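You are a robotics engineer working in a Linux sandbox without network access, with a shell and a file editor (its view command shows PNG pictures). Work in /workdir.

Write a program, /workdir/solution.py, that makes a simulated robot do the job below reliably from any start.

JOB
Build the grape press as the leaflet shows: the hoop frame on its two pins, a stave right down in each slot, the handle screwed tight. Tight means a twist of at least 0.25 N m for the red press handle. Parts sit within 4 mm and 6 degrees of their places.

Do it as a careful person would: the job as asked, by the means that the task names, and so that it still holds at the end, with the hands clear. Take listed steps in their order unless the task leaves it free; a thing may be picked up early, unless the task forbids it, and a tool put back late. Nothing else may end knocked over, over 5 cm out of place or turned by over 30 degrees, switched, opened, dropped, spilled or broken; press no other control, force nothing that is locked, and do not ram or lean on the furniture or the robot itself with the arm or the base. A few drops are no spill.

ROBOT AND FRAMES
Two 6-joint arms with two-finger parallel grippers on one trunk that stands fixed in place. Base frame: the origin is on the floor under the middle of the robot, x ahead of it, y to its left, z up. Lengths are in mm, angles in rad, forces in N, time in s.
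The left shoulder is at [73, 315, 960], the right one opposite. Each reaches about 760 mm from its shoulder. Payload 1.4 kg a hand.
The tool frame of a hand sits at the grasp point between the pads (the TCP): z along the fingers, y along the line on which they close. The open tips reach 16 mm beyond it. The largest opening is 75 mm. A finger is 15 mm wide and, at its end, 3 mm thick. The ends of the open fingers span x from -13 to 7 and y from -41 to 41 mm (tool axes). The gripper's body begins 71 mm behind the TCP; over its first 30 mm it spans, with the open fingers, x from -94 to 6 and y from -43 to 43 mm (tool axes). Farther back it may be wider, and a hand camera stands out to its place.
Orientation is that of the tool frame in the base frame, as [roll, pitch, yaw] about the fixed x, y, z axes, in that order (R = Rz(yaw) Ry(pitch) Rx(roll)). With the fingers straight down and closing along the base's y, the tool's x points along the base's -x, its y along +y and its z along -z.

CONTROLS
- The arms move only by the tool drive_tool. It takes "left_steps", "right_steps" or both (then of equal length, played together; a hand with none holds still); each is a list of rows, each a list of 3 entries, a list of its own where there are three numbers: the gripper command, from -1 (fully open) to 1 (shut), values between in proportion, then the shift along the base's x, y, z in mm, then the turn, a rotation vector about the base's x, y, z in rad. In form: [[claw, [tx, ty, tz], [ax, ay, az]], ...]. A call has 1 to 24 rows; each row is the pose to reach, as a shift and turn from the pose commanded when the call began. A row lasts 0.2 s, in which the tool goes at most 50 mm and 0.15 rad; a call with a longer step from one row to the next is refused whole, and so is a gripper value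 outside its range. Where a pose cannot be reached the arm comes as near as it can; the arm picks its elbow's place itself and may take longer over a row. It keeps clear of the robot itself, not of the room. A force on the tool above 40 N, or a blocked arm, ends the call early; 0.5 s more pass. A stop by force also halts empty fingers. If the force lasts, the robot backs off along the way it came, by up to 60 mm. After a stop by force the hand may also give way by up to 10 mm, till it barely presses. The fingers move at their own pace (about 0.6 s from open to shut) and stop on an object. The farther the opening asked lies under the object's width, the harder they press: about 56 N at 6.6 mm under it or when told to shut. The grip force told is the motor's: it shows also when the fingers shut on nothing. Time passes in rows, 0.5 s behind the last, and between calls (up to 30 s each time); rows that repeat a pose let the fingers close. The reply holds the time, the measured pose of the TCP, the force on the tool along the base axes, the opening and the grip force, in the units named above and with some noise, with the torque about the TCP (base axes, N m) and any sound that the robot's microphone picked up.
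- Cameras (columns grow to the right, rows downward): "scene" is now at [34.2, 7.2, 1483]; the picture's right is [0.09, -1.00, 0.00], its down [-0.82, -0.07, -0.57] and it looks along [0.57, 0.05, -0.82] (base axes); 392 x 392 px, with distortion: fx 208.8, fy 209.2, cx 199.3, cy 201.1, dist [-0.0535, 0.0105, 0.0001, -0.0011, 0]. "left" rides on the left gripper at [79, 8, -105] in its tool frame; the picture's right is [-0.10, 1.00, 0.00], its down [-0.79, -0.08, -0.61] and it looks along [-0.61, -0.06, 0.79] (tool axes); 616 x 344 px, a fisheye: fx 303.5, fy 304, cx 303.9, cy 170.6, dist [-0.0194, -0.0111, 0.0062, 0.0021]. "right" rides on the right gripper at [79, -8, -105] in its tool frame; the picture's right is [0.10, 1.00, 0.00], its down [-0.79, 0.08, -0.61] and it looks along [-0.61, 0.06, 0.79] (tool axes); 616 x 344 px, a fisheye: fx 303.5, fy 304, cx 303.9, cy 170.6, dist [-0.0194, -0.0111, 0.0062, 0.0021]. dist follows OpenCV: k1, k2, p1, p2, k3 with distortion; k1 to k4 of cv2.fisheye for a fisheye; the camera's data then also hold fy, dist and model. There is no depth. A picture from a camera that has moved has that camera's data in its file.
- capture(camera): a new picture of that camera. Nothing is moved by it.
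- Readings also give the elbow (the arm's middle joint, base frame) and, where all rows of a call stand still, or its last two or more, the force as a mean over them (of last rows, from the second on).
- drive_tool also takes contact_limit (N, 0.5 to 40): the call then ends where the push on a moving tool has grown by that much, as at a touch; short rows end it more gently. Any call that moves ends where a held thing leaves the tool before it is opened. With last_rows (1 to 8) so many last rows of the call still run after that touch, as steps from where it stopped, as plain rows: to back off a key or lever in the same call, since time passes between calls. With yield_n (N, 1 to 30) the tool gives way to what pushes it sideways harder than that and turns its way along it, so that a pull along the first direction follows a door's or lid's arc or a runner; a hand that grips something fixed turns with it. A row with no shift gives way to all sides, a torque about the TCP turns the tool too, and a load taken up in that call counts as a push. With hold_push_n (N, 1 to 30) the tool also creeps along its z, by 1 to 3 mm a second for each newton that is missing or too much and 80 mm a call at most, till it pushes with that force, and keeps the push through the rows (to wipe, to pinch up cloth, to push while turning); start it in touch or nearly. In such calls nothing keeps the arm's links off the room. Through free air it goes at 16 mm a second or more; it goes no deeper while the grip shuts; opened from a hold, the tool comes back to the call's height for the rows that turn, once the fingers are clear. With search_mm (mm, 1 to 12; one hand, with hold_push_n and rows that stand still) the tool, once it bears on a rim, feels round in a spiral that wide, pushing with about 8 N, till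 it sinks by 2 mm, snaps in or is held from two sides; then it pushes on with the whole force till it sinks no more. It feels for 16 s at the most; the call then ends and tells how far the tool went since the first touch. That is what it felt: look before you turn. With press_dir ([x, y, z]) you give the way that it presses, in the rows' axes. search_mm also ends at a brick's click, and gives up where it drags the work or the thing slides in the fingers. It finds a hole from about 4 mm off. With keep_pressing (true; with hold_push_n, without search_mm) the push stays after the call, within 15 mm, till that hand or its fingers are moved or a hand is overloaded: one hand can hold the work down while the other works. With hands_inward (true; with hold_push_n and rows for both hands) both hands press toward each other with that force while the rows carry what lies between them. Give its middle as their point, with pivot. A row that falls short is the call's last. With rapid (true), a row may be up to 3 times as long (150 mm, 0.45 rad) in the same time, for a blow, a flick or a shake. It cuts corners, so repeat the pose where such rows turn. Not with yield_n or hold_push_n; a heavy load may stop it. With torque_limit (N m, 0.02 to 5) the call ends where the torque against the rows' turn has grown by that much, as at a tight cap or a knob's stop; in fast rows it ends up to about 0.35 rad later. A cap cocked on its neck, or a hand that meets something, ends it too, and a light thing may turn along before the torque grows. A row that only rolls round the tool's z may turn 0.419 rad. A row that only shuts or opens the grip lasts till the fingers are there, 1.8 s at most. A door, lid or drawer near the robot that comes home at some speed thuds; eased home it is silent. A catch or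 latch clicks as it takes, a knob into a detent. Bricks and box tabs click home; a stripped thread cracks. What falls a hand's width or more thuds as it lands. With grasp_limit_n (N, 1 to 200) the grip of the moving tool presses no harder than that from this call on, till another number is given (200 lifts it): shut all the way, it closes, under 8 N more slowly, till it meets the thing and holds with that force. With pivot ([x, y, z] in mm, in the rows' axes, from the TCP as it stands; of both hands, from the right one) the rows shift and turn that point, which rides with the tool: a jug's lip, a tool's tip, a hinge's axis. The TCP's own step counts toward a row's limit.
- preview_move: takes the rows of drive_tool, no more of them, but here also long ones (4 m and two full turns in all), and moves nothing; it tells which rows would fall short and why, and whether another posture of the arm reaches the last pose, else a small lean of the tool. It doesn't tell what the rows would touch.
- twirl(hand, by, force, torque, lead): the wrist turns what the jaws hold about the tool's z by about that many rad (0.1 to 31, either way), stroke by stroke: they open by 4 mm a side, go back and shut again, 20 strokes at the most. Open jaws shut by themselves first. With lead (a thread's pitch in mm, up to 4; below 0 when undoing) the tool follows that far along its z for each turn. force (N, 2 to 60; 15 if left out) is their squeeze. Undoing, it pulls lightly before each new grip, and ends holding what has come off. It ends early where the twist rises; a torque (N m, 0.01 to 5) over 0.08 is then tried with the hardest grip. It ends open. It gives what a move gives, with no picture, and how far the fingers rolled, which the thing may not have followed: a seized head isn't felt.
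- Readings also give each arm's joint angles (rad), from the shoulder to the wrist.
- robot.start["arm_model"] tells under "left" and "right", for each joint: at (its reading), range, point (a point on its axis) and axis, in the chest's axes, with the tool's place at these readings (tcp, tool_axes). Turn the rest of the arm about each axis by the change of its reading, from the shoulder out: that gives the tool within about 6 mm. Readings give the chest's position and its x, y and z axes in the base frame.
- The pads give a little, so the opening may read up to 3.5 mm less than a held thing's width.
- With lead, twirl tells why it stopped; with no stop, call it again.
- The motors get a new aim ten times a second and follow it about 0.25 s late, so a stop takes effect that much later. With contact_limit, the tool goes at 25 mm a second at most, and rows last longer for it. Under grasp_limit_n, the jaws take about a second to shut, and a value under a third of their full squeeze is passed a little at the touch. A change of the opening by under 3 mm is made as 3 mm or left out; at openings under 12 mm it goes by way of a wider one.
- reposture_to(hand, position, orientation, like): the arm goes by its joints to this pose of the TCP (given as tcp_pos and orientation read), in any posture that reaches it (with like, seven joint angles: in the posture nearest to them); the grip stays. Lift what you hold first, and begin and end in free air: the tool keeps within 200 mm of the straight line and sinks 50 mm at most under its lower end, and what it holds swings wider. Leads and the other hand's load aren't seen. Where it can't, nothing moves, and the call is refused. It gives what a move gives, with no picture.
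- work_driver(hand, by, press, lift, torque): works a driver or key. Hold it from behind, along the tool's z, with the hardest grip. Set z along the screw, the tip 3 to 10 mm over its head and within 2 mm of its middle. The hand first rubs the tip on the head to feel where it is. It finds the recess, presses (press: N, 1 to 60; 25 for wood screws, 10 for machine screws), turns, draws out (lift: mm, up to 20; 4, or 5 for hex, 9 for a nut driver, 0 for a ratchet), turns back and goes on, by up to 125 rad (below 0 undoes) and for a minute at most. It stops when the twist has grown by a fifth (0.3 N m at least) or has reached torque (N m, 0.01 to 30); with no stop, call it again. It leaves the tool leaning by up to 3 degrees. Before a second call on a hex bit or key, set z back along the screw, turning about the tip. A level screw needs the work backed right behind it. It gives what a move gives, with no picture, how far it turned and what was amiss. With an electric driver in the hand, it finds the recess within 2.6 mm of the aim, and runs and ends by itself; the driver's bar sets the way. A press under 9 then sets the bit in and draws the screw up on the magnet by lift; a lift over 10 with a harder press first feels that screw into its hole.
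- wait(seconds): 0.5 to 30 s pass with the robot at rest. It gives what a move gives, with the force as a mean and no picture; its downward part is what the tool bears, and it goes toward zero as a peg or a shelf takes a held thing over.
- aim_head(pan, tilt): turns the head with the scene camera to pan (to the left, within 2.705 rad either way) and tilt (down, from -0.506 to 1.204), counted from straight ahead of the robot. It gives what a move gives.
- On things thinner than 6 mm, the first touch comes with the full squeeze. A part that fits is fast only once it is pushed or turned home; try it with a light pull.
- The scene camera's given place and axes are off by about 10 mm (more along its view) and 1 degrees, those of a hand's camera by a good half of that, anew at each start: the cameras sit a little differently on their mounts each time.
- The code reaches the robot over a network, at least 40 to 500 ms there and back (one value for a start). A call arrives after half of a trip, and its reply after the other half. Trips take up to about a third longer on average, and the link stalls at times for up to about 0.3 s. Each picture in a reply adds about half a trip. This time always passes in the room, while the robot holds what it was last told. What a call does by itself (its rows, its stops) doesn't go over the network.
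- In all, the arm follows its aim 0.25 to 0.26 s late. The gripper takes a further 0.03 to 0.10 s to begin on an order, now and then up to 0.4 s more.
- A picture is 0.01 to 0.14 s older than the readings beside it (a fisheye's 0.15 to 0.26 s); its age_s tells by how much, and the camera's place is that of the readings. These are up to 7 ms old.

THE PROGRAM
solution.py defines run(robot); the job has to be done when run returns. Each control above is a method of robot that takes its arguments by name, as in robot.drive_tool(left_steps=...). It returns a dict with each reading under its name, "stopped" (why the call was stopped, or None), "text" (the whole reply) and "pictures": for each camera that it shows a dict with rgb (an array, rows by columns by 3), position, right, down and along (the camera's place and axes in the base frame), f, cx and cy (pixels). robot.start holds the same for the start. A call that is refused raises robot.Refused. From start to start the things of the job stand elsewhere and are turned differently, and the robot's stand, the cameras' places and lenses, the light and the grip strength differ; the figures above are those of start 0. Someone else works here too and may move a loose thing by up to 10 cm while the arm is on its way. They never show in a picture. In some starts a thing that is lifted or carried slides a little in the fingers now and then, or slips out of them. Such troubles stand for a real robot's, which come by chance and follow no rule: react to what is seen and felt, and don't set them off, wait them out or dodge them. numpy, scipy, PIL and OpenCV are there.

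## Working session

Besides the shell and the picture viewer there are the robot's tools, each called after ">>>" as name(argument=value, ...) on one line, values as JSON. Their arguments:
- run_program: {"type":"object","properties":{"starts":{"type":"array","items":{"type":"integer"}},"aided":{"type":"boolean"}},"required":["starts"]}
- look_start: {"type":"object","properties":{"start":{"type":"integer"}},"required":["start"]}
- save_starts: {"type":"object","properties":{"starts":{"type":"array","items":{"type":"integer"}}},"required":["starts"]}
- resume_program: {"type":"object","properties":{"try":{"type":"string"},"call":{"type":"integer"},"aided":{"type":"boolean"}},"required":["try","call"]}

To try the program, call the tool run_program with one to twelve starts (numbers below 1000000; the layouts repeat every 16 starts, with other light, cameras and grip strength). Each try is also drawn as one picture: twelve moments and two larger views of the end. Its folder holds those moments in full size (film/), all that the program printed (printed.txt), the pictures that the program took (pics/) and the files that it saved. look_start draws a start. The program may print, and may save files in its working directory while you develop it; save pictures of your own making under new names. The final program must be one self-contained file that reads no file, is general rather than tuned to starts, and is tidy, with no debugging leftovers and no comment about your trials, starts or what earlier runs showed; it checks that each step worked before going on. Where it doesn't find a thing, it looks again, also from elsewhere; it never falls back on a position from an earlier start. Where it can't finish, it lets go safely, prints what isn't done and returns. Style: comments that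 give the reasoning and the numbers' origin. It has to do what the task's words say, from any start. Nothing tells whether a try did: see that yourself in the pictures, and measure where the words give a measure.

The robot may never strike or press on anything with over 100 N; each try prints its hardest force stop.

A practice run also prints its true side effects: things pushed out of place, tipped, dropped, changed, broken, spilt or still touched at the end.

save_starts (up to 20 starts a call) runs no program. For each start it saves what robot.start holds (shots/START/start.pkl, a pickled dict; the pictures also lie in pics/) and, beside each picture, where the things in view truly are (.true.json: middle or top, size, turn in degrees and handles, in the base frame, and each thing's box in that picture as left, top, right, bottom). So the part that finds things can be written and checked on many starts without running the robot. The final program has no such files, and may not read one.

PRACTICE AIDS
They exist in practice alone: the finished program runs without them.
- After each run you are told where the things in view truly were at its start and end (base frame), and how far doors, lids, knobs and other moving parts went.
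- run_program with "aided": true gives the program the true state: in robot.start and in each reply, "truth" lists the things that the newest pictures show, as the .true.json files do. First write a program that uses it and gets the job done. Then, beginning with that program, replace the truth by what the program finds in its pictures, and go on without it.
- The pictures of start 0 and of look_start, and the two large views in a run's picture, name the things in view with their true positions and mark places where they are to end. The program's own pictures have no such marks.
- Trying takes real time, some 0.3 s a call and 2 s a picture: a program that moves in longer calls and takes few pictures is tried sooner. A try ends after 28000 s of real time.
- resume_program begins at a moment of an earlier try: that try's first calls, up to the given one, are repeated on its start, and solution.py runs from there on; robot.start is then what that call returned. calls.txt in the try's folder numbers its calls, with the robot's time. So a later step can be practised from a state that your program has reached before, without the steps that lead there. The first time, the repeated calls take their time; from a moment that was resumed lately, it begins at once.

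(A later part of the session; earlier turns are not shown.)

>>> run_program(starts=[32,33,35,41,45])

```text
start 32: the program ran to its end; ended at 1226 s after 681 calls; force stops 0; side effects: press handle is still touched; picture: runs/028_start32/film.png
truly, at the start (base frame, mm): grape press base middle [635.0, 61.0, 830.0], turned -88.0 degrees; steel strainer middle [707.0, -171.0, 751.0], turned -100.0 degrees; round pressing board middle [751.0, -352.0, 755.0], turned 110.0 degrees; pressing block middle [510.0, -376.0, 749.0], turned 18.0 degrees; pressing block middle [412.0, 48.0, 749.0], turned -118.0 degrees; pressing block middle [496.0, -135.0, 749.0], turned 86.0 degrees; brass thrust collar middle [557.0, -173.0, 751.0], turned 102.0 degrees; slotted hoop frame middle [629.0, 327.0, 782.0], turned -104.0 degrees; oak stave middle [435.0, 449.0, 802.0], turned -93.0 degrees; oak stave middle [432.0, 407.0, 802.0], turned -93.0 degrees; oak stave middle [430.0, 365.0, 802.0], turned -93.0 degrees; oak stave middle [428.0, 323.0, 802.0], turned -93.0 degrees; oak stave middle [425.0, 281.0, 802.0], turned -93.0 degrees; oak stave middle [423.0, 239.0, 802.0], turned -93.0 degrees; oak stave middle [487.0, 446.0, 802.0], turned -93.0 degrees; oak stave middle [484.0, 404.0, 802.0], turned -93.0 degrees
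truly, at the end (base frame, mm): grape press base middle [486.0, 51.0, 830.0], turned -65.0 degrees; round pressing board middle [495.0, 57.0, 811.0], turned 150.0 degrees; pressing block middle [495.0, 57.0, 871.0], turned 121.0 degrees; pressing block middle [495.0, 57.0, 835.0], turned -64.0 degrees; pressing block middle [495.0, 57.0, 853.0], turned 26.0 degrees; brass thrust collar middle [495.0, 57.0, 891.0], turned 123.0 degrees; slotted hoop frame middle [496.0, 57.0, 816.0], turned -65.0 degrees; oak stave middle [525.0, -4.0, 832.0], turned -155.0 degrees; oak stave middle [563.0, 51.0, 832.0], turned -95.0 degrees; oak stave middle [534.0, 112.0, 832.0], turned 145.0 degrees; oak stave middle [467.0, 118.0, 832.0], turned -155.0 degrees; oak stave middle [428.0, 63.0, 832.0], turned -95.0 degrees; oak stave middle [457.0, 1.0, 832.0], turned -35.0 degrees; oak stave middle [551.0, 18.0, 832.0], turned -125.0 degrees; oak stave middle [557.0, 86.0, 832.0], turned -65.0 degrees; oak stave middle [501.0, 124.0, 832.0], turned 175.0 degrees
base: the right arm stopped: stopped in row 2 (right hand): the arm was blocked (hand on something outside); the commanded pose is now the measured one
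board: the fingers came down on the board
handle: the handle does not go in
^^^^^^^^^
  File "solution.py", line 2029, in attempt
    self.recover()
    ~~~~~~~~~~~~^^
  File "solution.py", line 2015, in recover
    raise NotImplementedError('load')
NotImplementedError: load

start 33: the program ran to its end; ended at 206 s after 78 calls; force stops 0; side effects: none; picture: runs/028_start33/film.png
truly, at the start (base frame, mm): grape press base middle [658.0, 88.0, 830.0], turned -86.0 degrees; steel strainer middle [754.0, -110.0, 751.0], turned -83.0 degrees; round pressing board middle [732.0, -276.0, 755.0], turned -52.0 degrees; pressing block middle [621.0, -101.0, 749.0], turned -72.0 degrees; pressing block middle [521.0, -101.0, 749.0], turned -100.0 degrees; pressing block middle [456.0, -93.0, 749.0], turned 81.0 degrees; brass thrust collar middle [569.0, -322.0, 751.0], turned -170.0 degrees; slotted hoop frame middle [694.0, 389.0, 782.0], turned -69.0 degrees; oak stave middle [468.0, 490.0, 802.0], turned -86.0 degrees; oak stave middle [471.0, 448.0, 802.0], turned -86.0 degrees; oak stave middle [474.0, 406.0, 802.0], turned -86.0 degrees; oak stave middle [477.0, 364.0, 802.0], turned -86.0 degrees; oak stave middle [480.0, 322.0, 802.0], turned -86.0 degrees; oak stave middle [483.0, 280.0, 802.0], turned -86.0 degrees; oak stave middle [519.0, 493.0, 802.0], turned -86.0 degrees; oak stave middle [523.0, 452.0, 802.0], turned -86.0 degrees
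truly, at the end (base frame, mm): grape press base middle [579.0, 114.0, 830.0], turned -80.0 degrees; steel strainer middle [754.0, -110.0, 751.0], turned -83.0 degrees; round pressing board middle [732.0, -276.0, 755.0], turned -52.0 degrees; pressing block middle [621.0, -101.0, 749.0], turned -72.0 degrees; pressing block middle [521.0, -101.0, 749.0], turned -100.0 degrees; pressing block middle [456.0, -93.0, 749.0], turned 81.0 degrees; brass thrust collar middle [569.0, -322.0, 751.0], turned -170.0 degrees; slotted hoop frame middle [694.0, 389.0, 782.0], turned -69.0 degrees; oak stave middle [468.0, 490.0, 802.0], turned -86.0 degrees; oak stave middle [471.0, 448.0, 802.0], turned -86.0 degrees; oak stave middle [474.0, 406.0, 802.0], turned -86.0 degrees; oak stave middle [477.0, 364.0, 802.0], turned -86.0 degrees; oak stave middle [480.0, 322.0, 802.0], turned -86.0 degrees; oak stave middle [483.0, 280.0, 802.0], turned -86.0 degrees; oak stave middle [519.0, 493.0, 802.0], turned -86.0 degrees; oak stave middle [523.0, 452.0, 802.0], turned -86.0 degrees
base: the left arm stopped: stopped in row 4 (left hand): the arm was blocked (hand on something outside); the commanded pose is now the measured one
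base: the left arm stopped: stopped in row 4 (left hand): the arm was blocked (hand on something outside); the commanded pose is now the measured one
base: the left arm stopped: stopped in row 5 (left hand): the arm was blocked (hand on something outside); the commanded pose is now the measured one
base: the left arm stopped: stopped in row 4 (left hand): the arm was blocked (hand on something outside); the commanded pose is now the measured one
ts) if hasattr(job, 'attempt') else step(*arguments))
     ~~~~~~~~~~~^^^^^^^^^^^^^^^^^^^^^^^
  File "solution.py", line 2030, in attempt
    raise NotImplementedError(name)
NotImplementedError: base

start 35: the program ran to its end; ended at 743 s after 412 calls; force stops 1, the hardest at 40 N; side effects: none; picture: runs/028_start35/film.png
truly, at the start (base frame, mm): grape press base middle [573.0, 50.0, 830.0], turned -92.0 degrees; steel strainer middle [632.0, -168.0, 751.0], turned -90.0 degrees; round pressing board middle [674.0, -317.0, 755.0], turned -89.0 degrees; pressing block middle [736.0, -188.0, 749.0], turned -96.0 degrees; pressing block middle [544.0, -409.0, 749.0], turned -111.0 degrees; pressing block middle [455.0, -247.0, 749.0], turned -3.0 degrees; brass thrust collar middle [522.0, -111.0, 751.0], turned -147.0 degrees; slotted hoop frame middle [664.0, 348.0, 782.0], turned -75.0 degrees; oak stave middle [413.0, 473.0, 802.0], turned -85.0 degrees; oak stave middle [417.0, 431.0, 802.0], turned -85.0 degrees; oak stave middle [420.0, 390.0, 802.0], turned -85.0 degrees; oak stave middle [424.0, 348.0, 802.0], turned -85.0 degrees; oak stave middle [427.0, 306.0, 802.0], turned -85.0 degrees; oak stave middle [431.0, 264.0, 802.0], turned -85.0 degrees; oak stave middle [465.0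, 478.0, 802.0], turned -85.0 degrees; oak stave middle [469.0, 436.0, 802.0], turned -85.0 degrees
truly, at the end (base frame, mm): grape press base middle [489.0, 59.0, 830.0], turned -87.0 degrees; steel strainer middle [499.0, 59.0, 785.0], turned -68.0 degrees; round pressing board middle [501.0, 61.0, 811.0], turned -53.0 degrees; pressing block middle [741.0, -187.0, 749.0], turned -85.0 degrees; pressing block middle [501.0, 61.0, 853.0], turned -175.0 degrees; pressing block middle [501.0, 59.0, 835.0], turned 93.0 degrees; brass thrust collar middle [522.0, -111.0, 751.0], turned -147.0 degrees; slotted hoop frame middle [664.0, 348.0, 782.0], turned -75.0 degrees; oak stave middle [413.0, 473.0, 802.0], turned -85.0 degrees; oak stave middle [417.0, 431.0, 802.0], turned -85.0 degrees; oak stave middle [420.0, 390.0, 802.0], turned -85.0 degrees; oak stave middle [424.0, 348.0, 802.0], turned -85.0 degrees; oak stave middle [427.0, 306.0, 802.0], turned -85.0 degrees; oak stave middle [431.0, 264.0, 802.0], turned -85.0 degrees; oak stave middle [465.0, 478.0, 802.0], turned -85.0 degrees; oak stave middle [469.0, 436.0, 802.0], turned -85.0 degrees
base: the left arm stopped: stopped in row 4 (left hand): the arm was blocked; the commanded pose is now the measured one
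base: the left arm stopped: stopped in row 3 (left hand): the arm was blocked (hand on something outside); the commanded pose is now the measured one
base: the left arm stopped: stopped in row 3 (left hand): the arm was blocked (hand on something outside); the commanded pose is now the measured one
block 3: the right arm stopped: stopped in row 3 (right hand): the force on the tool passed its limit at 40 N (the readings are from after the stop); the commanded pose is now the measured one
block 3: no grip gets a block to its place
block 3: the block is not where it was
block 3: no grip gets a block to its place
 if hasattr(job, 'attempt') else step(*arguments))
     ~~~~~~~~~~~^^^^^^^^^^^^^^^^^^^^^^^
  File "solution.py", line 2030, in attempt
    raise NotImplementedError(name)
NotImplementedError: block 3

start 41: the program ran to its end; ended at 476 s after 292 calls; force stops 0; side effects: none; picture: runs/028_start41/film.png
truly, at the start (base frame, mm): grape press base middle [409.0, -409.0, 830.0], turned -135.0 degrees; steel strainer middle [376.0, -654.0, 751.0], turned 42.0 degrees; round pressing board middle [282.0, -786.0, 755.0], turned 148.0 degrees; pressing block middle [252.0, -551.0, 749.0], turned 120.0 degrees; pressing block middle [122.0, -516.0, 749.0], turned 8.0 degrees; pressing block middle [253.0, -324.0, 749.0], turned -141.0 degrees; brass thrust collar middle [183.0, -636.0, 751.0], turned -36.0 degrees; slotted hoop frame middle [642.0, -267.0, 782.0], turned -152.0 degrees; oak stave middle [588.0, -17.0, 802.0], turned -132.0 degrees; oak stave middle [560.0, -49.0, 802.0], turned -132.0 degrees; oak stave middle [532.0, -80.0, 802.0], turned -132.0 degrees; oak stave middle [504.0, -111.0, 802.0], turned -132.0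 degrees; oak stave middle [476.0, -142.0, 802.0], turned -132.0 degrees; oak stave middle [448.0, -174.0, 802.0], turned -132.0 degrees; oak stave middle [627.0, -52.0, 802.0], turned -132.0 degrees; oak stave middle [599.0, -83.0, 802.0], turned -132.0 degrees
truly, at the end (base frame, mm): grape press base middle [409.0, -409.0, 830.0], turned -135.0 degrees; steel strainer middle [417.0, -416.0, 785.0], turned 76.0 degrees; round pressing board middle [416.0, -416.0, 811.0], turned -114.0 degrees; pressing block middle [418.0, -417.0, 853.0], turned 133.0 degrees; pressing block middle [122.0, -516.0, 749.0], turned 8.0 degrees; pressing block middle [417.0, -416.0, 835.0], turned -138.0 degrees; brass thrust collar middle [183.0, -636.0, 751.0], turned -36.0 degrees; slotted hoop frame middle [642.0, -267.0, 782.0], turned -152.0 degrees; oak stave middle [588.0, -17.0, 802.0], turned -132.0 degrees; oak stave middle [560.0, -49.0, 802.0], turned -132.0 degrees; oak stave middle [532.0, -80.0, 802.0], turned -132.0 degrees; oak stave middle [504.0, -111.0, 802.0], turned -132.0 degrees; oak stave middle [476.0, -142.0, 802.0], turned -132.0 degrees; oak stave middle [448.0, -174.0, 802.0], turned -132.0 degrees; oak stave middle [627.0, -52.0, 802.0], turned -132.0 degrees; oak stave middle [599.0, -83.0, 802.0], turned -132.0 degrees
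block 2: the block does not sit right
block 2: the block does not sit right
block 2: the block does not sit right
block 3: the block is not where it was
block 3: the block is not where it was
block 3: the block is not where it was
block 3: the block is not where it was
 if hasattr(job, 'attempt') else step(*arguments))
     ~~~~~~~~~~~^^^^^^^^^^^^^^^^^^^^^^^
  File "solution.py", line 2030, in attempt
    raise NotImplementedError(name)
NotImplementedError: block 3

start 45: the program ran to its end; ended at 1420 s after 630 calls; force stops 0; side effects: none; picture: runs/028_start45/film.png
truly, at the start (base frame, mm): grape press base middle [530.0, 59.0, 830.0], turned -93.0 degrees; steel strainer middle [606.0, -188.0, 751.0], turned 96.0 degrees; round pressing board middle [595.0, -357.0, 755.0], turned -180.0 degrees; pressing block middle [483.0, -143.0, 749.0], turned -92.0 degrees; pressing block middle [396.0, -157.0, 749.0], turned -73.0 degrees; pressing block middle [313.0, -83.0, 749.0], turned -95.0 degrees; brass thrust collar middle [355.0, -254.0, 751.0], turned 13.0 degrees; slotted hoop frame middle [565.0, 329.0, 782.0], turned -91.0 degrees; oak stave middle [321.0, 440.0, 802.0], turned -87.0 degrees; oak stave middle [324.0, 398.0, 802.0], turned -87.0 degrees; oak stave middle [326.0, 356.0, 802.0], turned -87.0 degrees; oak stave middle [328.0, 314.0, 802.0], turned -87.0 degrees; oak stave middle [331.0, 272.0, 802.0], turned -87.0 degrees; oak stave middle [333.0, 230.0, 802.0], turned -87.0 degrees; oak stave middle [373.0, 443.0, 802.0], turned -87.0 degrees; oak stave middle [375.0, 401.0, 802.0], turned -87.0 degrees
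truly, at the end (base frame, mm): grape press base middle [448.0, 44.0, 830.0], turned -92.0 degrees; round pressing board middle [459.0, 44.0, 811.0], turned -133.0 degrees; pressing block middle [460.0, 43.0, 835.0], turned -90.0 degrees; pressing block middle [460.0, 43.0, 871.0], turned -92.0 degrees; pressing block middle [460.0, 43.0, 853.0], turned -1.0 degrees; brass thrust collar middle [460.0, 44.0, 891.0], turned 46.0 degrees; slotted hoop frame middle [459.0, 44.0, 816.0], turned -92.0 degrees; oak stave middle [456.0, -24.0, 832.0], turned 178.0 degrees; oak stave middle [517.0, 8.0, 832.0], turned -122.0 degrees; oak stave middle [518.0, 76.0, 832.0], turned 118.0 degrees; oak stave middle [461.0, 112.0, 832.0], turned -2.0 degrees; oak stave middle [401.0, 80.0, 832.0], turned -122.0 degrees; oak stave middle [399.0, 12.0, 832.0], turned -62.0 degrees; oak stave middle [491.0, -16.0, 832.0], turned -152.0 degrees; oak stave middle [527.0, 42.0, 832.0], turned -92.0 degrees; oak stave middle [494.0, 102.0, 832.0], turned 148.0 degrees
tightening: the fingers came down on the handle
tightening: the fingers came down on the handle
tightening: the fingers came down on the handle
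tightening: the fingers came down on the handle
 hasattr(job, 'attempt') else step(*arguments))
     ~~~~~~~~~~~^^^^^^^^^^^^^^^^^^^^^^^
  File "solution.py", line 2030, in attempt
    raise NotImplementedError(name)
NotImplementedError: tightening
```

```bash
cd /workdir && for s in 33 35 45; do echo "## $s"; awk '/===== 1 base/{p=1} /===== 2 /{p=0} p' runs/028_start$s/log.txt | grep -E 'touch|push|REPLY|PRINT|slide|look' | cut -c1-190 | head -24; done
```

```text
## 33
  49.2 c13 touch None
  49.2 c13 touch ('left', array([588. , 113.7, 794.6]), 'tilt 25', array([-138.8,   37.8,    0. ]))
  70.0 c19 look 3 left base:0.89/377(3.5,0.1) fram:0.61>>0.68/405(4.4,1.4) bloc:0.99/156(2.5,0.1) bloc:0.96/164(0.5,0.0) stra:0.81/151(0.5,0.2) boar:0.92/266(1.0,1.1) coll:0.82/89(0.6,0.0)
  76.6 c22   slide [ -0.  -0. -45.] short [ 1.9 -0.4  1.8] F [0.4, 0.9, 5.0] lag [-0.2 -0.2 -5.2 -0.9  2.1 -1.5]
  78.1 c23   push [-0. -0. -7.] at [584.6 113.3 790.4] short [ 3.2 -0.4  4. ] F [0.5, -0.5, 4.7]
  80.0 c24   push [-9.6  2.6 -7. ] at [578.3 109.4 790.1] short [-7.9  8.3  4.2] F [14.1, -4.4, 3.1]
  81.7 c25   push [-12.5   3.4  -7. ] at [564.6 112.4 791.2] short [-11.5  10.    3.2] F [17.1, -4.8, 3.0]
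  83.3 c26 REPLY drive_tool stopped in row 4 (left hand): the arm was blocked (hand on something outside); the commanded pose is now the measured one {} []
  83.3 c26 PRINT base: the left arm stopped: stopped in row 4 (left hand): the arm was blocked (hand on something outside); the commanded pose is now the measured one
  93.4 c30 look 4 scene rack:0.72/1746(0.5,0.1) base:0.24>>0.81/540(17.0,0.1) fram:0.60/1020(0.5,0.1) handl:0.84/148(0.1,0.0) bloc:0.90/165(0.2,0.0) stra:0.77/198(0.3,0.2) bloc:0.96/156(0.1,
  93.4 c30 touch None
  93.4 c30 touch ('left', array([574.4, 119.7, 794.5]), 'tilt 18', array([-126.7,   38. ,    0. ]))
 105.8 c34 look 5 left base:0.48>>0.88/338(6.4,0.3) fram:0.63/424(1.8,0.3) bloc:0.97/62(2.6,0.2) bloc:0.96/163(0.6,0.1) bloc:0.96/164(0.3,0.1) stra:0.86/149(0.3,0.2) boar:0.93/267(0.1,0.0) c
 113.3 c37   slide [ -0.  -0. -45.] short [ 0.4  0.1 -1.1] F [0.2, 0.2, 0.5] lag [ 1.1  5.8 -7.1  3.4 -2.6 -3.7]
 114.8 c38   push [-0. -0. -7.] at [566.3 119.8 790.1] short [3.2 0.2 4. ] F [0.3, 0.2, 8.2]
 117.0 c39   push [-9.6  2.9 -7. ] at [558.3 117.7 790.4] short [-4.8  7.   3.6] F [11.7, -4.0, 3.7]
 118.7 c40   push [-11.5   3.4  -7. ] at [554.6 117.9 789.1] short [-16.8  11.6   5. ] F [16.9, -5.5, 0.7]
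 120.4 c41 REPLY drive_tool stopped in row 4 (left hand): the arm was blocked (hand on something outside); the commanded pose is now the measured one {} []
 120.4 c41 PRINT base: the left arm stopped: stopped in row 4 (left hand): the arm was blocked (hand on something outside); the commanded pose is now the measured one
 130.2 c45 look 6 scene rack:0.73/1746(0.2,0.0) base:0.36>>0.83/540(10.2,0.1) fram:0.60/1020(0.3,0.0) handl:0.84/148(0.1,0.0) bloc:0.90/165(0.1,0.0) stra:0.79/198(0.1,0.1) bloc:0.94/156(0.1,
 130.2 c45 touch None
 130.2 c45 touch ('left', array([562.6, 129.4, 794.6]), 'tilt 18', array([-102.6,   38.5,    0. ]))
 141.4 c48 look 7 left base:0.87/364(4.9,0.2) fram:0.71/397(0.6,0.0) bloc:0.97/145(1.3,0.1) bloc:0.98/163(0.4,0.0) bloc:0.94/160(0.3,0.1) stra:0.86/121(0.3,0.1) handl:0.83/98(0.1,0.2) boar:0
 147.8 c51   slide [ -0.  -0. -45.] short [ 1.  -1.1  1. ] F [1.1, 0.2, 3.8] lag [-2.  -4.3  5.2 -9.2  1.2 -3.9]
## 35
  42.9 c12 touch ('left', array([499.2,  53.3, 794.3]), 'tilt 18', array([-103.,    0.,    0.]))
  60.1 c17 look 3 left hand:0.93/100(0.1,0.2) base:0.86/361(3.5,0.3) fram:0.51/939(0.6,0.1) stra:0.93/191(0.2,0.1) bloc:0.97/33(0.1,0.1) boar:0.90/267(0.9,0.1) bloc:0.97/75(0.3,0.0) bloc:0.9
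  65.3 c20   slide [ -0.  -0. -45.] short [ 0.1 -1.  -0.5] F [-0.7, 0.0, 2.0] lag [-0.7  0.2  1.8 -5.4 -3.4 -4.6]
  66.5 c21   push [-0. -0. -7.] at [498.5  54.3 793.2] short [ 0.6 -1.3  1.2] F [-0.3, -0.5, 5.8]
  68.2 c22   push [-10.   0.  -7.] at [486.8  50.2 793.7] short [-4.8  2.8  0.7] F [13.6, -0.7, 5.6]
  69.7 c23   push [-11.5   0.   -7. ] at [481.6  49.  793.5] short [-16.8   4.    0.9] F [16.0, -0.7, 3.1]
  71.3 c24   push [-16.5   0.   -7. ] at [459.   46.8 795.6] short [-11.3   6.2  -1.3] F [19.4, -1.1, 4.1]
  72.7 c25   push [-19.9   0.   -7. ] at [436.5  47.2 796.3] short [-6.   5.8 -1.9] F [19.6, 0.0, 5.5]
  74.2 c26 REPLY drive_tool stopped in row 4 (left hand): the arm was blocked; the commanded pose is now the measured one {} []
  74.2 c26 PRINT base: the left arm stopped: stopped in row 4 (left hand): the arm was blocked; the commanded pose is now the measured one
  82.5 c30 look 4 scene rack:0.71/1772(0.1,0.0) !base:0.10/542(0.0,0.0) fram:0.58/1071(0.1,0.1) handl:0.87/151(0.2,0.0) stra:0.84/199(0.1,0.0) boar:0.86/280(0.1,0.0) bloc:0.72>>0.85/164(0.6,
  82.5 c30 touch None
  82.5 c30 touch ('left', array([444.9,  86.6, 794. ]), 'tilt 10', array([-42.6,  14.2,   0. ]))
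  92.6 c33 look 5 left base:0.78/356(0.8,0.2) rack:0.90/107(1.4,0.1) fram:0.52/609(0.5,0.1) stra:0.79/160(1.1,0.1) handl:0.64>>0.72/129(1.5,0.9) bloc:0.93/163(2.9,0.3) boar:0.96/159(1.1,0.2)
  97.9 c36   slide [ -0.  -0. -45.] short [-1.   0.2 -1.8] F [-1.4, 0.4, 2.5] lag [-1.8  2.8  2.6 -1.5  3.5  2.8]
  99.1 c37   push [-0. -0. -7.] at [447.1  85.3 793.9] short [-0.7  0.3 -0.7] F [0.5, -0.4, 7.6]
 101.0 c38   push [-9.5  3.2 -7. ] at [431.4  87.9 793. ] short [0.7 2.2 0.1] F [11.2, -3.8, 6.6]
 102.4 c39   push [-9.5  3.2 -7. ] at [430.5  87.7 792.9] short [-12.5   7.2   0.4] F [12.5, -3.4, 4.7]
 103.8 c40   push [-13.5   4.5  -7. ] at [421.   90.1 793.1] short [-17.3   9.7   0.1] F [16.1, -5.9, 4.5]
 105.1 c41 REPLY drive_tool stopped in row 3 (left hand): the arm was blocked (hand on something outside); the commanded pose is now the measured one {} []
 105.1 c41 PRINT base: the left arm stopped: stopped in row 3 (left hand): the arm was blocked (hand on something outside); the commanded pose is now the measured one
 113.1 c45 look 6 scene rack:0.71/1780(0.0,0.0) base:0.23>>0.84/542(14.0,0.1) fram:0.58/1073(0.1,0.0) handl:0.88/151(0.7,0.2) stra:0.83/199(0.0,0.0) boar:0.87/280(0.1,0.0) bloc:0.72>>0.82/16
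 113.1 c45 touch ('left', array([449.6, 113.5, 794.3]), 'tilt 18', array([-30.3,  15.1,   0. ]))
 121.9 c48 look 7 left hand:0.94/100(0.1,0.1) base:0.77/407(1.9,0.1) fram:0.41/280(0.9,0.1) stra:0.73/104(0.5,0.1) handl:0.54/122(1.0,0.0) bloc:0.86/160(0.6,0.1) boar:0.95/44(0.5,0.1) bloc:0
## 45
  50.7 c13 touch None
  50.7 c13 touch ('left', array([447.8,  33.5, 793.9]), 'tilt 10', array([-102.8,  -25.7,    0. ]))
  69.2 c18 look 3 left base:0.87/337(2.9,0.4) rack:0.90/117(2.9,0.2) fram:0.68/892(2.5,0.4) bloc:0.98/55(1.3,0.2) bloc:0.98/163(1.2,0.1) stra:0.86/198(0.7,0.2) boar:0.92/133(2.1,4.2)
  74.7 c20   slide [ -0.  -0. -45.] short [-1.6  0.2 -1.3] F [0.2, -0.2, 0.5] lag [-0.3 -0.6  7.  -3.4 -3.9 -2.1]
  76.3 c21   push [-0. -0. -7.] at [448.4  32.9 792.6] short [-0.2 -0.3  1.2] F [-0.7, 0.1, 8.0]
  78.3 c22   push [-9.7 -2.4 -7. ] at [434.6  26.8 793.5] short [-3.4  1.6  0.3] F [11.8, 1.3, 7.3]
  80.0 c23   push [-10.6  -2.6  -7. ] at [433.2  25.6 794.4] short [-19.3  -1.6  -0.6] F [15.2, 3.2, 5.5]
  82.0 c24   push [-16.1  -4.   -7. ] at [411.6  17.3 793.9] short [-14.8   2.5  -0.1] F [19.1, 5.7, 5.8]
  83.8 c25   push [-20.1  -5.   -7. ] at [386.1  13.9 793.8] short [-6.3  1.6  0.1] F [20.3, 5.5, 3.7]
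  85.6 c26   push [-21.8  -5.4  -7. ] at [359.6   7.7 795.1] short [ 3.   3.5 -1.3] F [20.9, 5.3, 7.3]
  87.4 c27   push [-20.7  -5.2  -7. ] at [346.2   4.4 796.6] short [-0.8  2.5 -2.7] F [20.5, 5.9, 8.9]
  90.6 c29 look 4 left base:0.86/373(16.4,1.5) rack:0.91/552(1.4,0.1) bloc:0.91/66(2.2,0.0) fram:0.70/785(0.7,0.1) bloc:0.96/163(0.9,0.0) bloc:0.98/163(0.3,0.0) stra:0.91/196(0.4,0.1) boar:0
```

View /workdir/runs/028_start32/film.png

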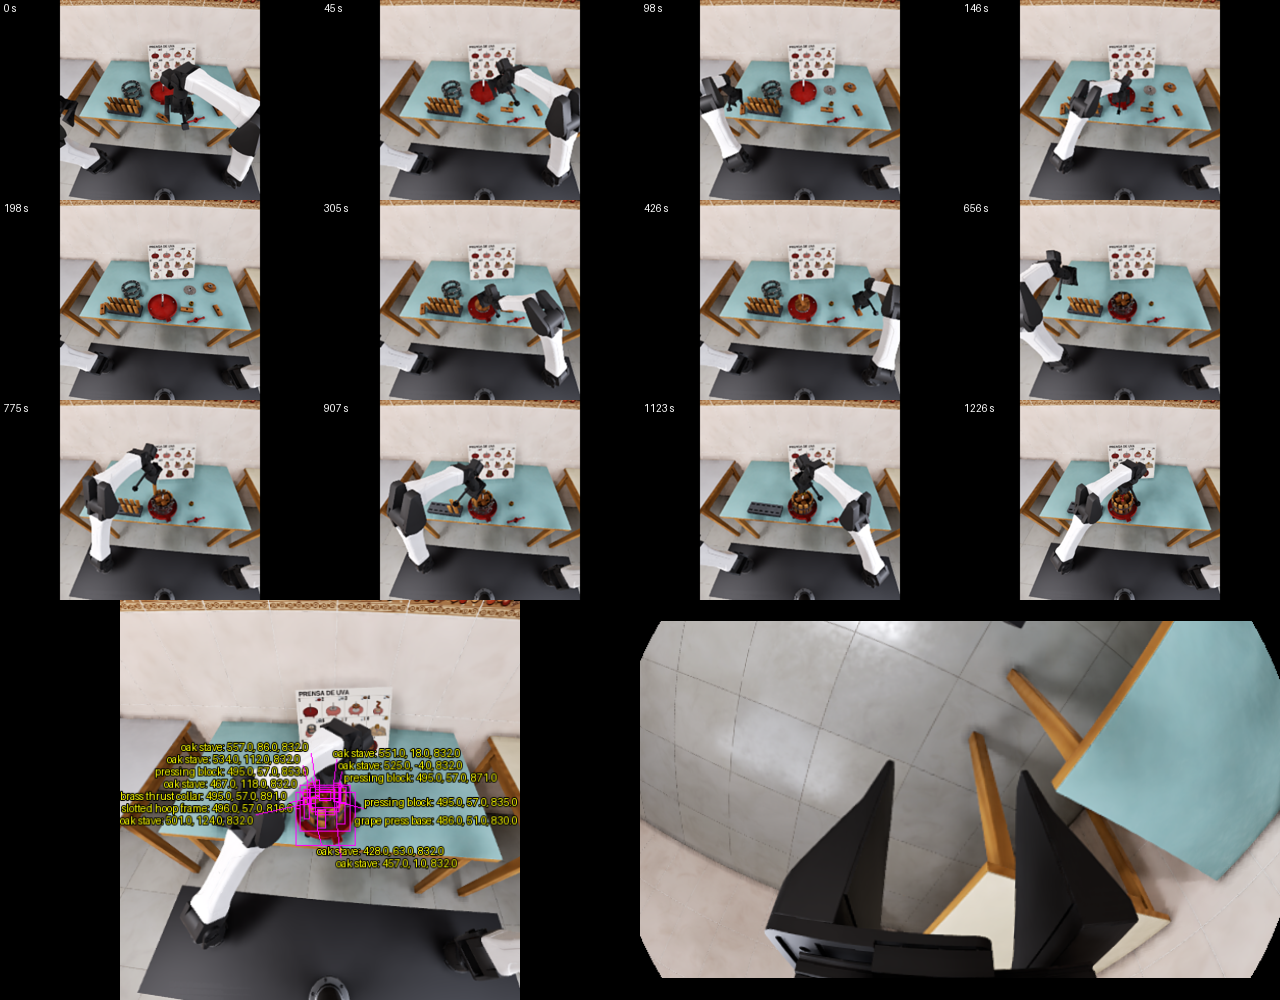

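```bash
cd /workdir && cat > dev/l.sh <<'E'
#!/bin/bash
# dev/l.sh RUN_START from to [pattern] [n]: compact log of steps from..to
awk -v a="===== $2 " -v b="===== $3 " 'index($0,a){p=1} index($0,b){p=0} p' /workdir/runs/$1/log.txt | grep -E "${4:-.}" | sed -E 's/ +/ /g; s/ lag .*//; s/\[ /[/g; s/ \]/]/g' | cut -c1-${W:-170} | head -${5:-40}
E
chmod +x dev/l.sh; echo "## 32 handle"; dev/l.sh 028_start32 21 99 'grip|slide|look|PRINT' 18; echo "## 32 board"; dev/l.sh 028_start32 3 4 'grip|slide|PRINT' 8; echo "## 45";  dev/l.sh 028_start45 21 99 'grip|slide|look|PRINT|=====' 32 | sed -E 's/(look [0-9]+ [a-z]+).* (handl:[^ ]*)$/\1 \2/'
```

```text
## 32 handle
1133.6 c620 grip handle left hold [0.5 0. 0. 7. 31. 47.] tilt 37 turns 180 12 0.2s
1155.0 c626 look 132 left handl:0.87/126(0.9,0.0)
1157.3 c628 look 133 left handl:0.79/131(0.6,0.2)
1160.8 c630 slide [-0. -0. -27.7] short [0.9 -2.9 -1.1] F [-0.3, 0.7, 0.2]
1161.9 c631 grip 0.0 -> 31.0 at [398.5 -196.8 765.7]
1163.7 c632 slide [0. 0. 55.] short [1.6 -3.1 7.7] F [0.9, 0.2, -2.2]
1163.7 c633 look 134 left handl:0.86/102(1.2,0.3)
1172.1 c637 look 135 left base:0.58/698(1.9,0.1) rack:0.98/238(0.9,0.1) handl:0.87/102(0.2,0.2)
1178.0 c641 slide [-0. -0. -20.] short [1.3 1.2 -3.3] F [-0.9, 0.5, 0.7]
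1179.1 c642 slide [0. 0. 20.] short [0.6 1.3 4.1] F [-1.6, 1.4, -3.1]
1179.1 c643 look 136 left base:0.62/701(0.8,0.0) rack:0.99/245(0.6,0.1) handl:0.81>>0.88/102(0.7,0.7)
1181.7 c645 look 137 left base:0.62/699(0.5,0.0) rack:0.99/239(0.1,0.0) handl:0.91/102(0.0,0.1)
1187.3 c649 slide [-0. -0. -20.] short [2. 1.6 -3.7] F [-0.9, -1.4, 1.6]
1188.5 c650 slide [0. 0. 20.] short [1.1 1.4 13.2] F [-1.6, 1.2, -2.9]
1188.5 c651 look 138 left base:0.59/708(0.8,0.0) rack:0.99/257(0.4,0.1) handl:0.61>>0.86/101(0.3,2.4)
1196.1 c656 look 139 left base:0.62/655(2.2,0.2) rack:0.99/180(0.5,0.1) handl:0.80/97(0.1,0.2)
1199.5 c659 look 140 left base:0.66/672(0.3,0.0) rack:0.98/238(0.5,0.1) handl:0.85/97(0.0,0.0)
1205.3 c663 slide [-0. -0. -20.] short [2.8 1.4 -2.9] F [-0.3, -2.1, 6.3]
## 32 board
 246.3 c120 grip board right hold [0. 0. 0. 18.5 40. 58.] tilt 52 turns 0 108 0.2s
 263.4 c130 slide [-0. -0. -20.5] short [-5.8 -0.9 -10.2] F [-1.2, -0.4, -0.1]
 264.5 c131 slide [0. 0. 20.5] short [-0.5 -0.7 -1.3] F [0.0, 0.4, 0.2]
 264.5 c131 PRINT board: the fingers came down on the board
 271.6 c134 grip board right hold [0. 0. 0. 18.5 40. 58.] tilt 52 turns 0 108 0.2s
 285.8 c141 slide [-0. -0. -20.5] short [1.1 -0.1 -0.4] F [-1.6, -0.5, 0.1]
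 287.5 c142 grip 0.0 -> 38.5 at [739.8 -360.9 774.1]
 289.4 c143 slide [0. 0. 55.] short [0.4 -1.1 4.2] F [0.2, 0.0, -3.0]
## 45
1109.6 c488 ===== 21 handle
1109.6 c488 grip handle right hold [0.5 0. 0. 7. 31. 47.] tilt 31 turns 180 108 0.2s
1119.8 c491 look 110 right handl:0.80/132(0.4,0.1)
1123.2 c493 look 111 right handl:0.87/132(1.0,0.2)
1128.0 c495 slide [-0. -0. -27.7] short [-0.4 -0.7 -1.2] F [0.5, 0.5, -0.2]
1129.6 c496 grip 0.0 -> 31.0 at [367.8 -436. 765.8]
1131.8 c497 slide [0. 0. 55.] short [1.3 -0.4 2.2] F [0.2, -0.2, -2.1]
1131.8 c498 look 112 right handl:0.81/99(1.2,0.6)
1143.8 c502 look 113 right handl:0.72>>0.83/99(0.8,0.8)
1155.4 c508 look 114 right handl:0.73/99(0.2,0.4)
1160.8 c511 look 115 right handl:0.67>>0.76/99(0.6,1.3)
1175.3 c518 slide [-0. -0. -20.] short [-2.4 0.3 -3.] F [-0.1, 0.0, -0.2]
1176.9 c519 slide [0. 0. 20.] short [2.1 0.8 3.4] F [-1.3, -1.7, -2.5]
1176.9 c520 look 116 right handl:0.77/99(0.2,0.1)
1180.6 c522 look 117 right handl:0.75/99(0.1,0.1)
1187.4 c525 slide [-0. -0. -20.] short [-2.9 -0.8 -1.7] F [5.0, 1.7, -1.0]
1197.2 c529 grip 47.0 -> 47.0 at [450.7 43.2 936.2]
1198.9 c531 look 118 right handl:0.64>>0.76/135(2.9,6.6)
1198.9 c531 ===== 22 running the handle down
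1220.1 c536 slide [-0. -0. -45.] short [-0.3 -0.8 -1.3] F [-1.8, -0.3, 0.9]
1235.8 c545 look 119 left handl:0.62/141(0.9,4.1)
1253.3 c554 look 120 left handl:0.68/143(0.1,5.8)
1270.9 c563 look 121 left handl:0.62/141(0.2,4.9)
1288.2 c572 look 122 left handl:0.66/142(0.1,5.4)
1305.5 c581 look 123 left handl:0.64/142(0.1,3.2)
1323.0 c590 look 124 left handl:0.64/143(0.2,2.5)
1334.6 c595 slide [0. 0. 45.] short [-1.8 0. 0.5] F [-0.2, 0.0, -1.0]
1334.6 c596 look 125 left handl:0.53/134(0.6,2.0)
1334.6 c596 ===== 23 tightening
1342.0 c599 slide [-0. -0. -45.] short [-1.8 -1.4 -13.9] F [-2.6, 2.9, 7.8]
1343.9 c600 slide [0. 0. 45.] short [-2.1 -1.7 -0.1] F [-0.6, -0.4, -0.5]
1343.9 c600 PRINT tightening: the fingers came down on the handle
```

```bash
cd /workdir && echo "## 41"; dev/l.sh 028_start41 5 99 'grip|MISF|look|PRINT|touch|locate' 36; echo "## 35"; dev/l.sh 028_start35 6 99 'grip|push|look|PRINT|touch|locate|slide' 16; grep -h MISFIT runs/028_start{32,45}/log.txt | awk '{printf "%s %s/%s/%s  ", substr($4,1,2),$6,$8,$10} END{print ""}'
```

```text
## 41
 165.2 c83 grip block right hold [0. 0. 0. 5. 34. 48.] tilt 10 turns 180 0 0.0s
 175.3 c88 look 18 right base:0.86/369(0.6,0.1) bloc:1.00/130(0.5,0.9) !bloc:0.00/42(0.0,0.0) coll:0.93/89(0.8,4.2)
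 179.5 c92 look 19 right base:0.88/297(0.7,0.1) bloc:0.99/128(0.2,0.1) coll:0.93/87(0.5,0.4)
 192.8 c102 grip 0.0 -> 33.1 at [249.9 -545.8 764.5]
 194.6 c104 look 20 right base:0.85/368(1.1,0.1) !bloc:0.00/29(0.0,0.0) coll:0.92/88(0.4,0.5) bloc:0.98/99(1.4,0.8)
 202.9 c109 locate block False [295.9 -754.4] -> [295.9 -754.4] yaw 156
 202.9 c109 look 21 right base:0.86/369(3.0,0.3) rack:0.85/87(0.6,0.1) fram:0.56/1070(0.7,0.1) !bloc:0.00/163(0.0,0.0) coll:0.97/89(1.5,0.1) bloc:0.88/99(0.1,0.0)
 211.4 c115 locate block False [296.1 -754.4] -> [296.1 -754.4] yaw 156
 211.4 c115 look 22 right base:0.84/355(2.1,0.2) fram:0.55/1070(0.8,0.1) !bloc:0.00/163(0.0,0.0) coll:0.93/87(0.7,0.1) bloc:0.88/99(0.0,0.0)
 220.1 c121 locate block False [296.2 -754.4] -> [296.2 -754.4] yaw 156
 220.1 c121 look 23 right base:0.86/372(0.6,0.1) rack:0.78/94(0.6,0.1) fram:0.56/1070(0.2,0.0) !bloc:0.00/163(0.0,0.0) coll:0.99/89(0.8,0.1) bloc:0.88/99(0.0,0.0)
 236.9 c133 grip 48.0 -> 48.1 at [415.6 -414.6 874.3]
 238.9 c135 locate block False [296.2 -754.4] -> [296.2 -754.4] yaw 156
 238.9 c135 look 24 right base:0.87/397(1.0,0.1) fram:0.57/1070(0.2,0.0) !bloc:0.00/163(0.0,0.0) coll:0.93/70(0.5,0.1) bloc:0.84/111(3.4,0.7)
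 238.9 c135 MISFIT block high 3.2 tilt 0.6 turn 0.3 xy [-0.4 0.8]
 238.9 c135 touch ('right', array([434.7, -439.3, 881.]), 'tilt 0', array([0., 0., 0.]))
 243.0 c138 locate block False [296.3 -754.3] -> [296.3 -754.3] yaw 156
 243.0 c138 look 25 right base:0.83/352(0.8,0.1) fram:0.55/738(0.1,0.0) !bloc:0.00/164(0.0,0.0) coll:0.93/89(0.2,0.0) bloc:0.92/107(0.5,0.2)
 256.1 c148 locate block False [296.3 -754.3] -> [296.3 -754.3] yaw 156
 256.1 c148 look 26 right base:0.88/338(0.4,0.1) fram:0.53/696(0.1,0.0) !bloc:0.00/164(0.0,0.0) coll:0.94/89(0.2,0.0) bloc:0.94/97(0.3,1.1)
 256.1 c148 MISFIT block high 3.0 tilt 1.5 turn 0.4 xy [-0.5 0.9]
 256.1 c148 touch ('right', array([434.8, -438.9, 881.2]), 'tilt 0', array([0., 0., 0.]))
 259.9 c151 locate block False [296.3 -754.3] -> [296.3 -754.3] yaw 156
 259.9 c151 look 27 right base:0.84/349(0.5,0.1) fram:0.53/742(0.1,0.0) !bloc:0.00/164(0.0,0.0) coll:0.93/89(0.2,0.0) bloc:0.92/106(0.6,0.4)
 273.6 c162 locate block False [296.3 -754.3] -> [296.3 -754.3] yaw 156
 273.6 c162 look 28 right base:0.88/347(0.2,0.1) fram:0.53/723(0.2,0.0) !bloc:0.00/164(0.0,0.0) coll:0.94/89(0.3,0.0) bloc:0.94/98(0.5,0.7)
 273.6 c162 MISFIT block high 2.8 tilt 1.9 turn 0.9 xy [-0.3 0.9]
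 273.6 c162 touch ('right', array([434.6, -439. , 881.2]), 'tilt 0', array([0., 0., 0.]))
 277.4 c165 locate block False [296.3 -754.3] -> [296.3 -754.3] yaw 156
 277.4 c165 look 29 right base:0.81/351(0.4,0.1) fram:0.53/751(0.1,0.0) !bloc:0.00/164(0.0,0.0) coll:0.93/89(0.6,0.1) bloc:0.92/109(0.4,0.6)
 290.4 c175 locate block False [296.3 -754.3] -> [296.3 -754.3] yaw 156
 290.4 c175 look 30 right base:0.88/348(0.3,0.1) fram:0.52/711(0.2,0.0) !bloc:0.00/164(0.0,0.0) coll:0.94/89(0.4,0.0) bloc:0.93/98(0.3,0.8)
 290.4 c175 PRINT block 2: the block does not sit right
 296.0 c177 locate block False [296.5 -754.5] -> [296.5 -754.5] yaw 156
 296.0 c177 locate collar False [180.4 -638.4] -> [180.4 -638.4] yaw -4
 296.0 c177 look 31 scene rack:0.74/1779(0.6,0.0) base:0.74/961(0.5,0.0) fram:0.61/1050(0.2,0.0) !bloc:0.11/163(0.0,0.0) !coll:0.37/90(0.0,0.0)
## 35
 374.1 c192 touch ('right', array([730.2, -223.3, 772.9]), 'tilt 52', array([-67. , -33.7, 0.]))
 383.0 c196 look 36 right bloc:0.87/111(3.5,0.5)
 390.3 c201 slide [-0. -0. -45.] short [-5.3 -3.8 -7.4] F [-2.5, -0.9, -0.1]
 392.0 c202 push [-0. -0. -6.] at [728.1 -220.8 769.] short [2.3 -2. 5.3] F [-0.3, 0.5, 6.2]
 393.4 c203 push [-2.2 -1.1 -6.] at [698.8 -241.1 753.5] short [18.2 11.5 20.9] F [-2.5, -0.4, 8.4]
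 394.8 c204 push [-2.2 -1.1 -6.] at [693.8 -243.2 753.6] short [9.8 6.8 20.7] F [3.2, 0.4, 2.0]
 396.2 c205 push [-2.2 -1.1 -6.] at [680.1 -248.7 753.6] short [10.1 5.6 20.7] F [2.1, 1.5, 4.8]
 397.7 c206 push [-2.2 -1.1 -6.] at [667.5 -254.1 754.1] short [9.2 4.2 20.1] F [3.4, 2.9, 1.3]
 399.1 c207 push [-2.2 -1.1 -6.] at [653.6 -260.1 754.5] short [9.8 3.5 19.7] F [3.3, 0.9, 2.9]
 400.9 c209 locate block True [666.6 -223.4] -> [741.6 -188.2] yaw 83
 400.9 c209 look 37 right !bloc:0.10/145(0.0,0.0) bloc:0.95/163(0.8,0.4)
 400.9 c209 touch ('right', array([729.3, -225.3, 773.3]), 'tilt 52', array([-67.1, -33.5, 0.]))
 406.3 c211 look 38 right bloc:0.97/140(4.1,0.2)
 412.0 c214 slide [-0. -0. -45.] short [-0.5 -0.4 -0.2] F [-3.3, 0.0, 0.2]
 413.4 c215 push [-0. -0. -6.] at [729.9 -221.6 770.3] short [-1.9 -0.5 2.4] F [-1.9, 0.3, 6.8]
 414.8 c216 push [-2.2 -1.1 -6.] at [712.4 -236.7 771.3] short [2.1 7.9 1.4] F [2.0, 0.1, 6.8]
st 0.6/1.1/0.0  bo 0.9/0.7/0.0  bl 0.3/0.7/0.7  bl 0.4/0.7/0.2  bl -0.1/0.7/0.4  fr 0.4/0.2/0.4  st 0.7/0.1/1.4  st 0.9/0.1/0.1  st 1.2/0.2/0.0  st 0.7/0.2/0.3  st 0.8/0.3/0.4  st 1.3/0.2/0.2  st 1.6/0.6/0.2  st 1.9/0.5/0.6  st 1.7/0.5/0.9  st -3.9/2.3/0.2  st 1.0/0.4/0.6  st 0.3/0.2/0.4  co 1.5/0.2/0.0  st 1.0/0.3/0.0  bo 0.8/0.3/0.0  bl 0.4/0.5/0.8  bl 0.5/0.7/0.5  bl 0.1/0.1/0.4  fr 0.5/0.6/0.1  st 0.4/0.5/0.0  st 0.5/0.3/0.2  st 0.2/0.1/0.4  st 0.3/0.2/0.1  st 0.8/0.1/0.1  st 0.4/0.1/0.0  st 0.8/0.2/0.2  st 1.9/0.5/0.1  st 1.3/0.4/0.9  st -4.6/2.5/0.4  st 0.8/0.1/1.0  st 0.8/0.3/0.1  co 0.6/1.0/0.0  
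```

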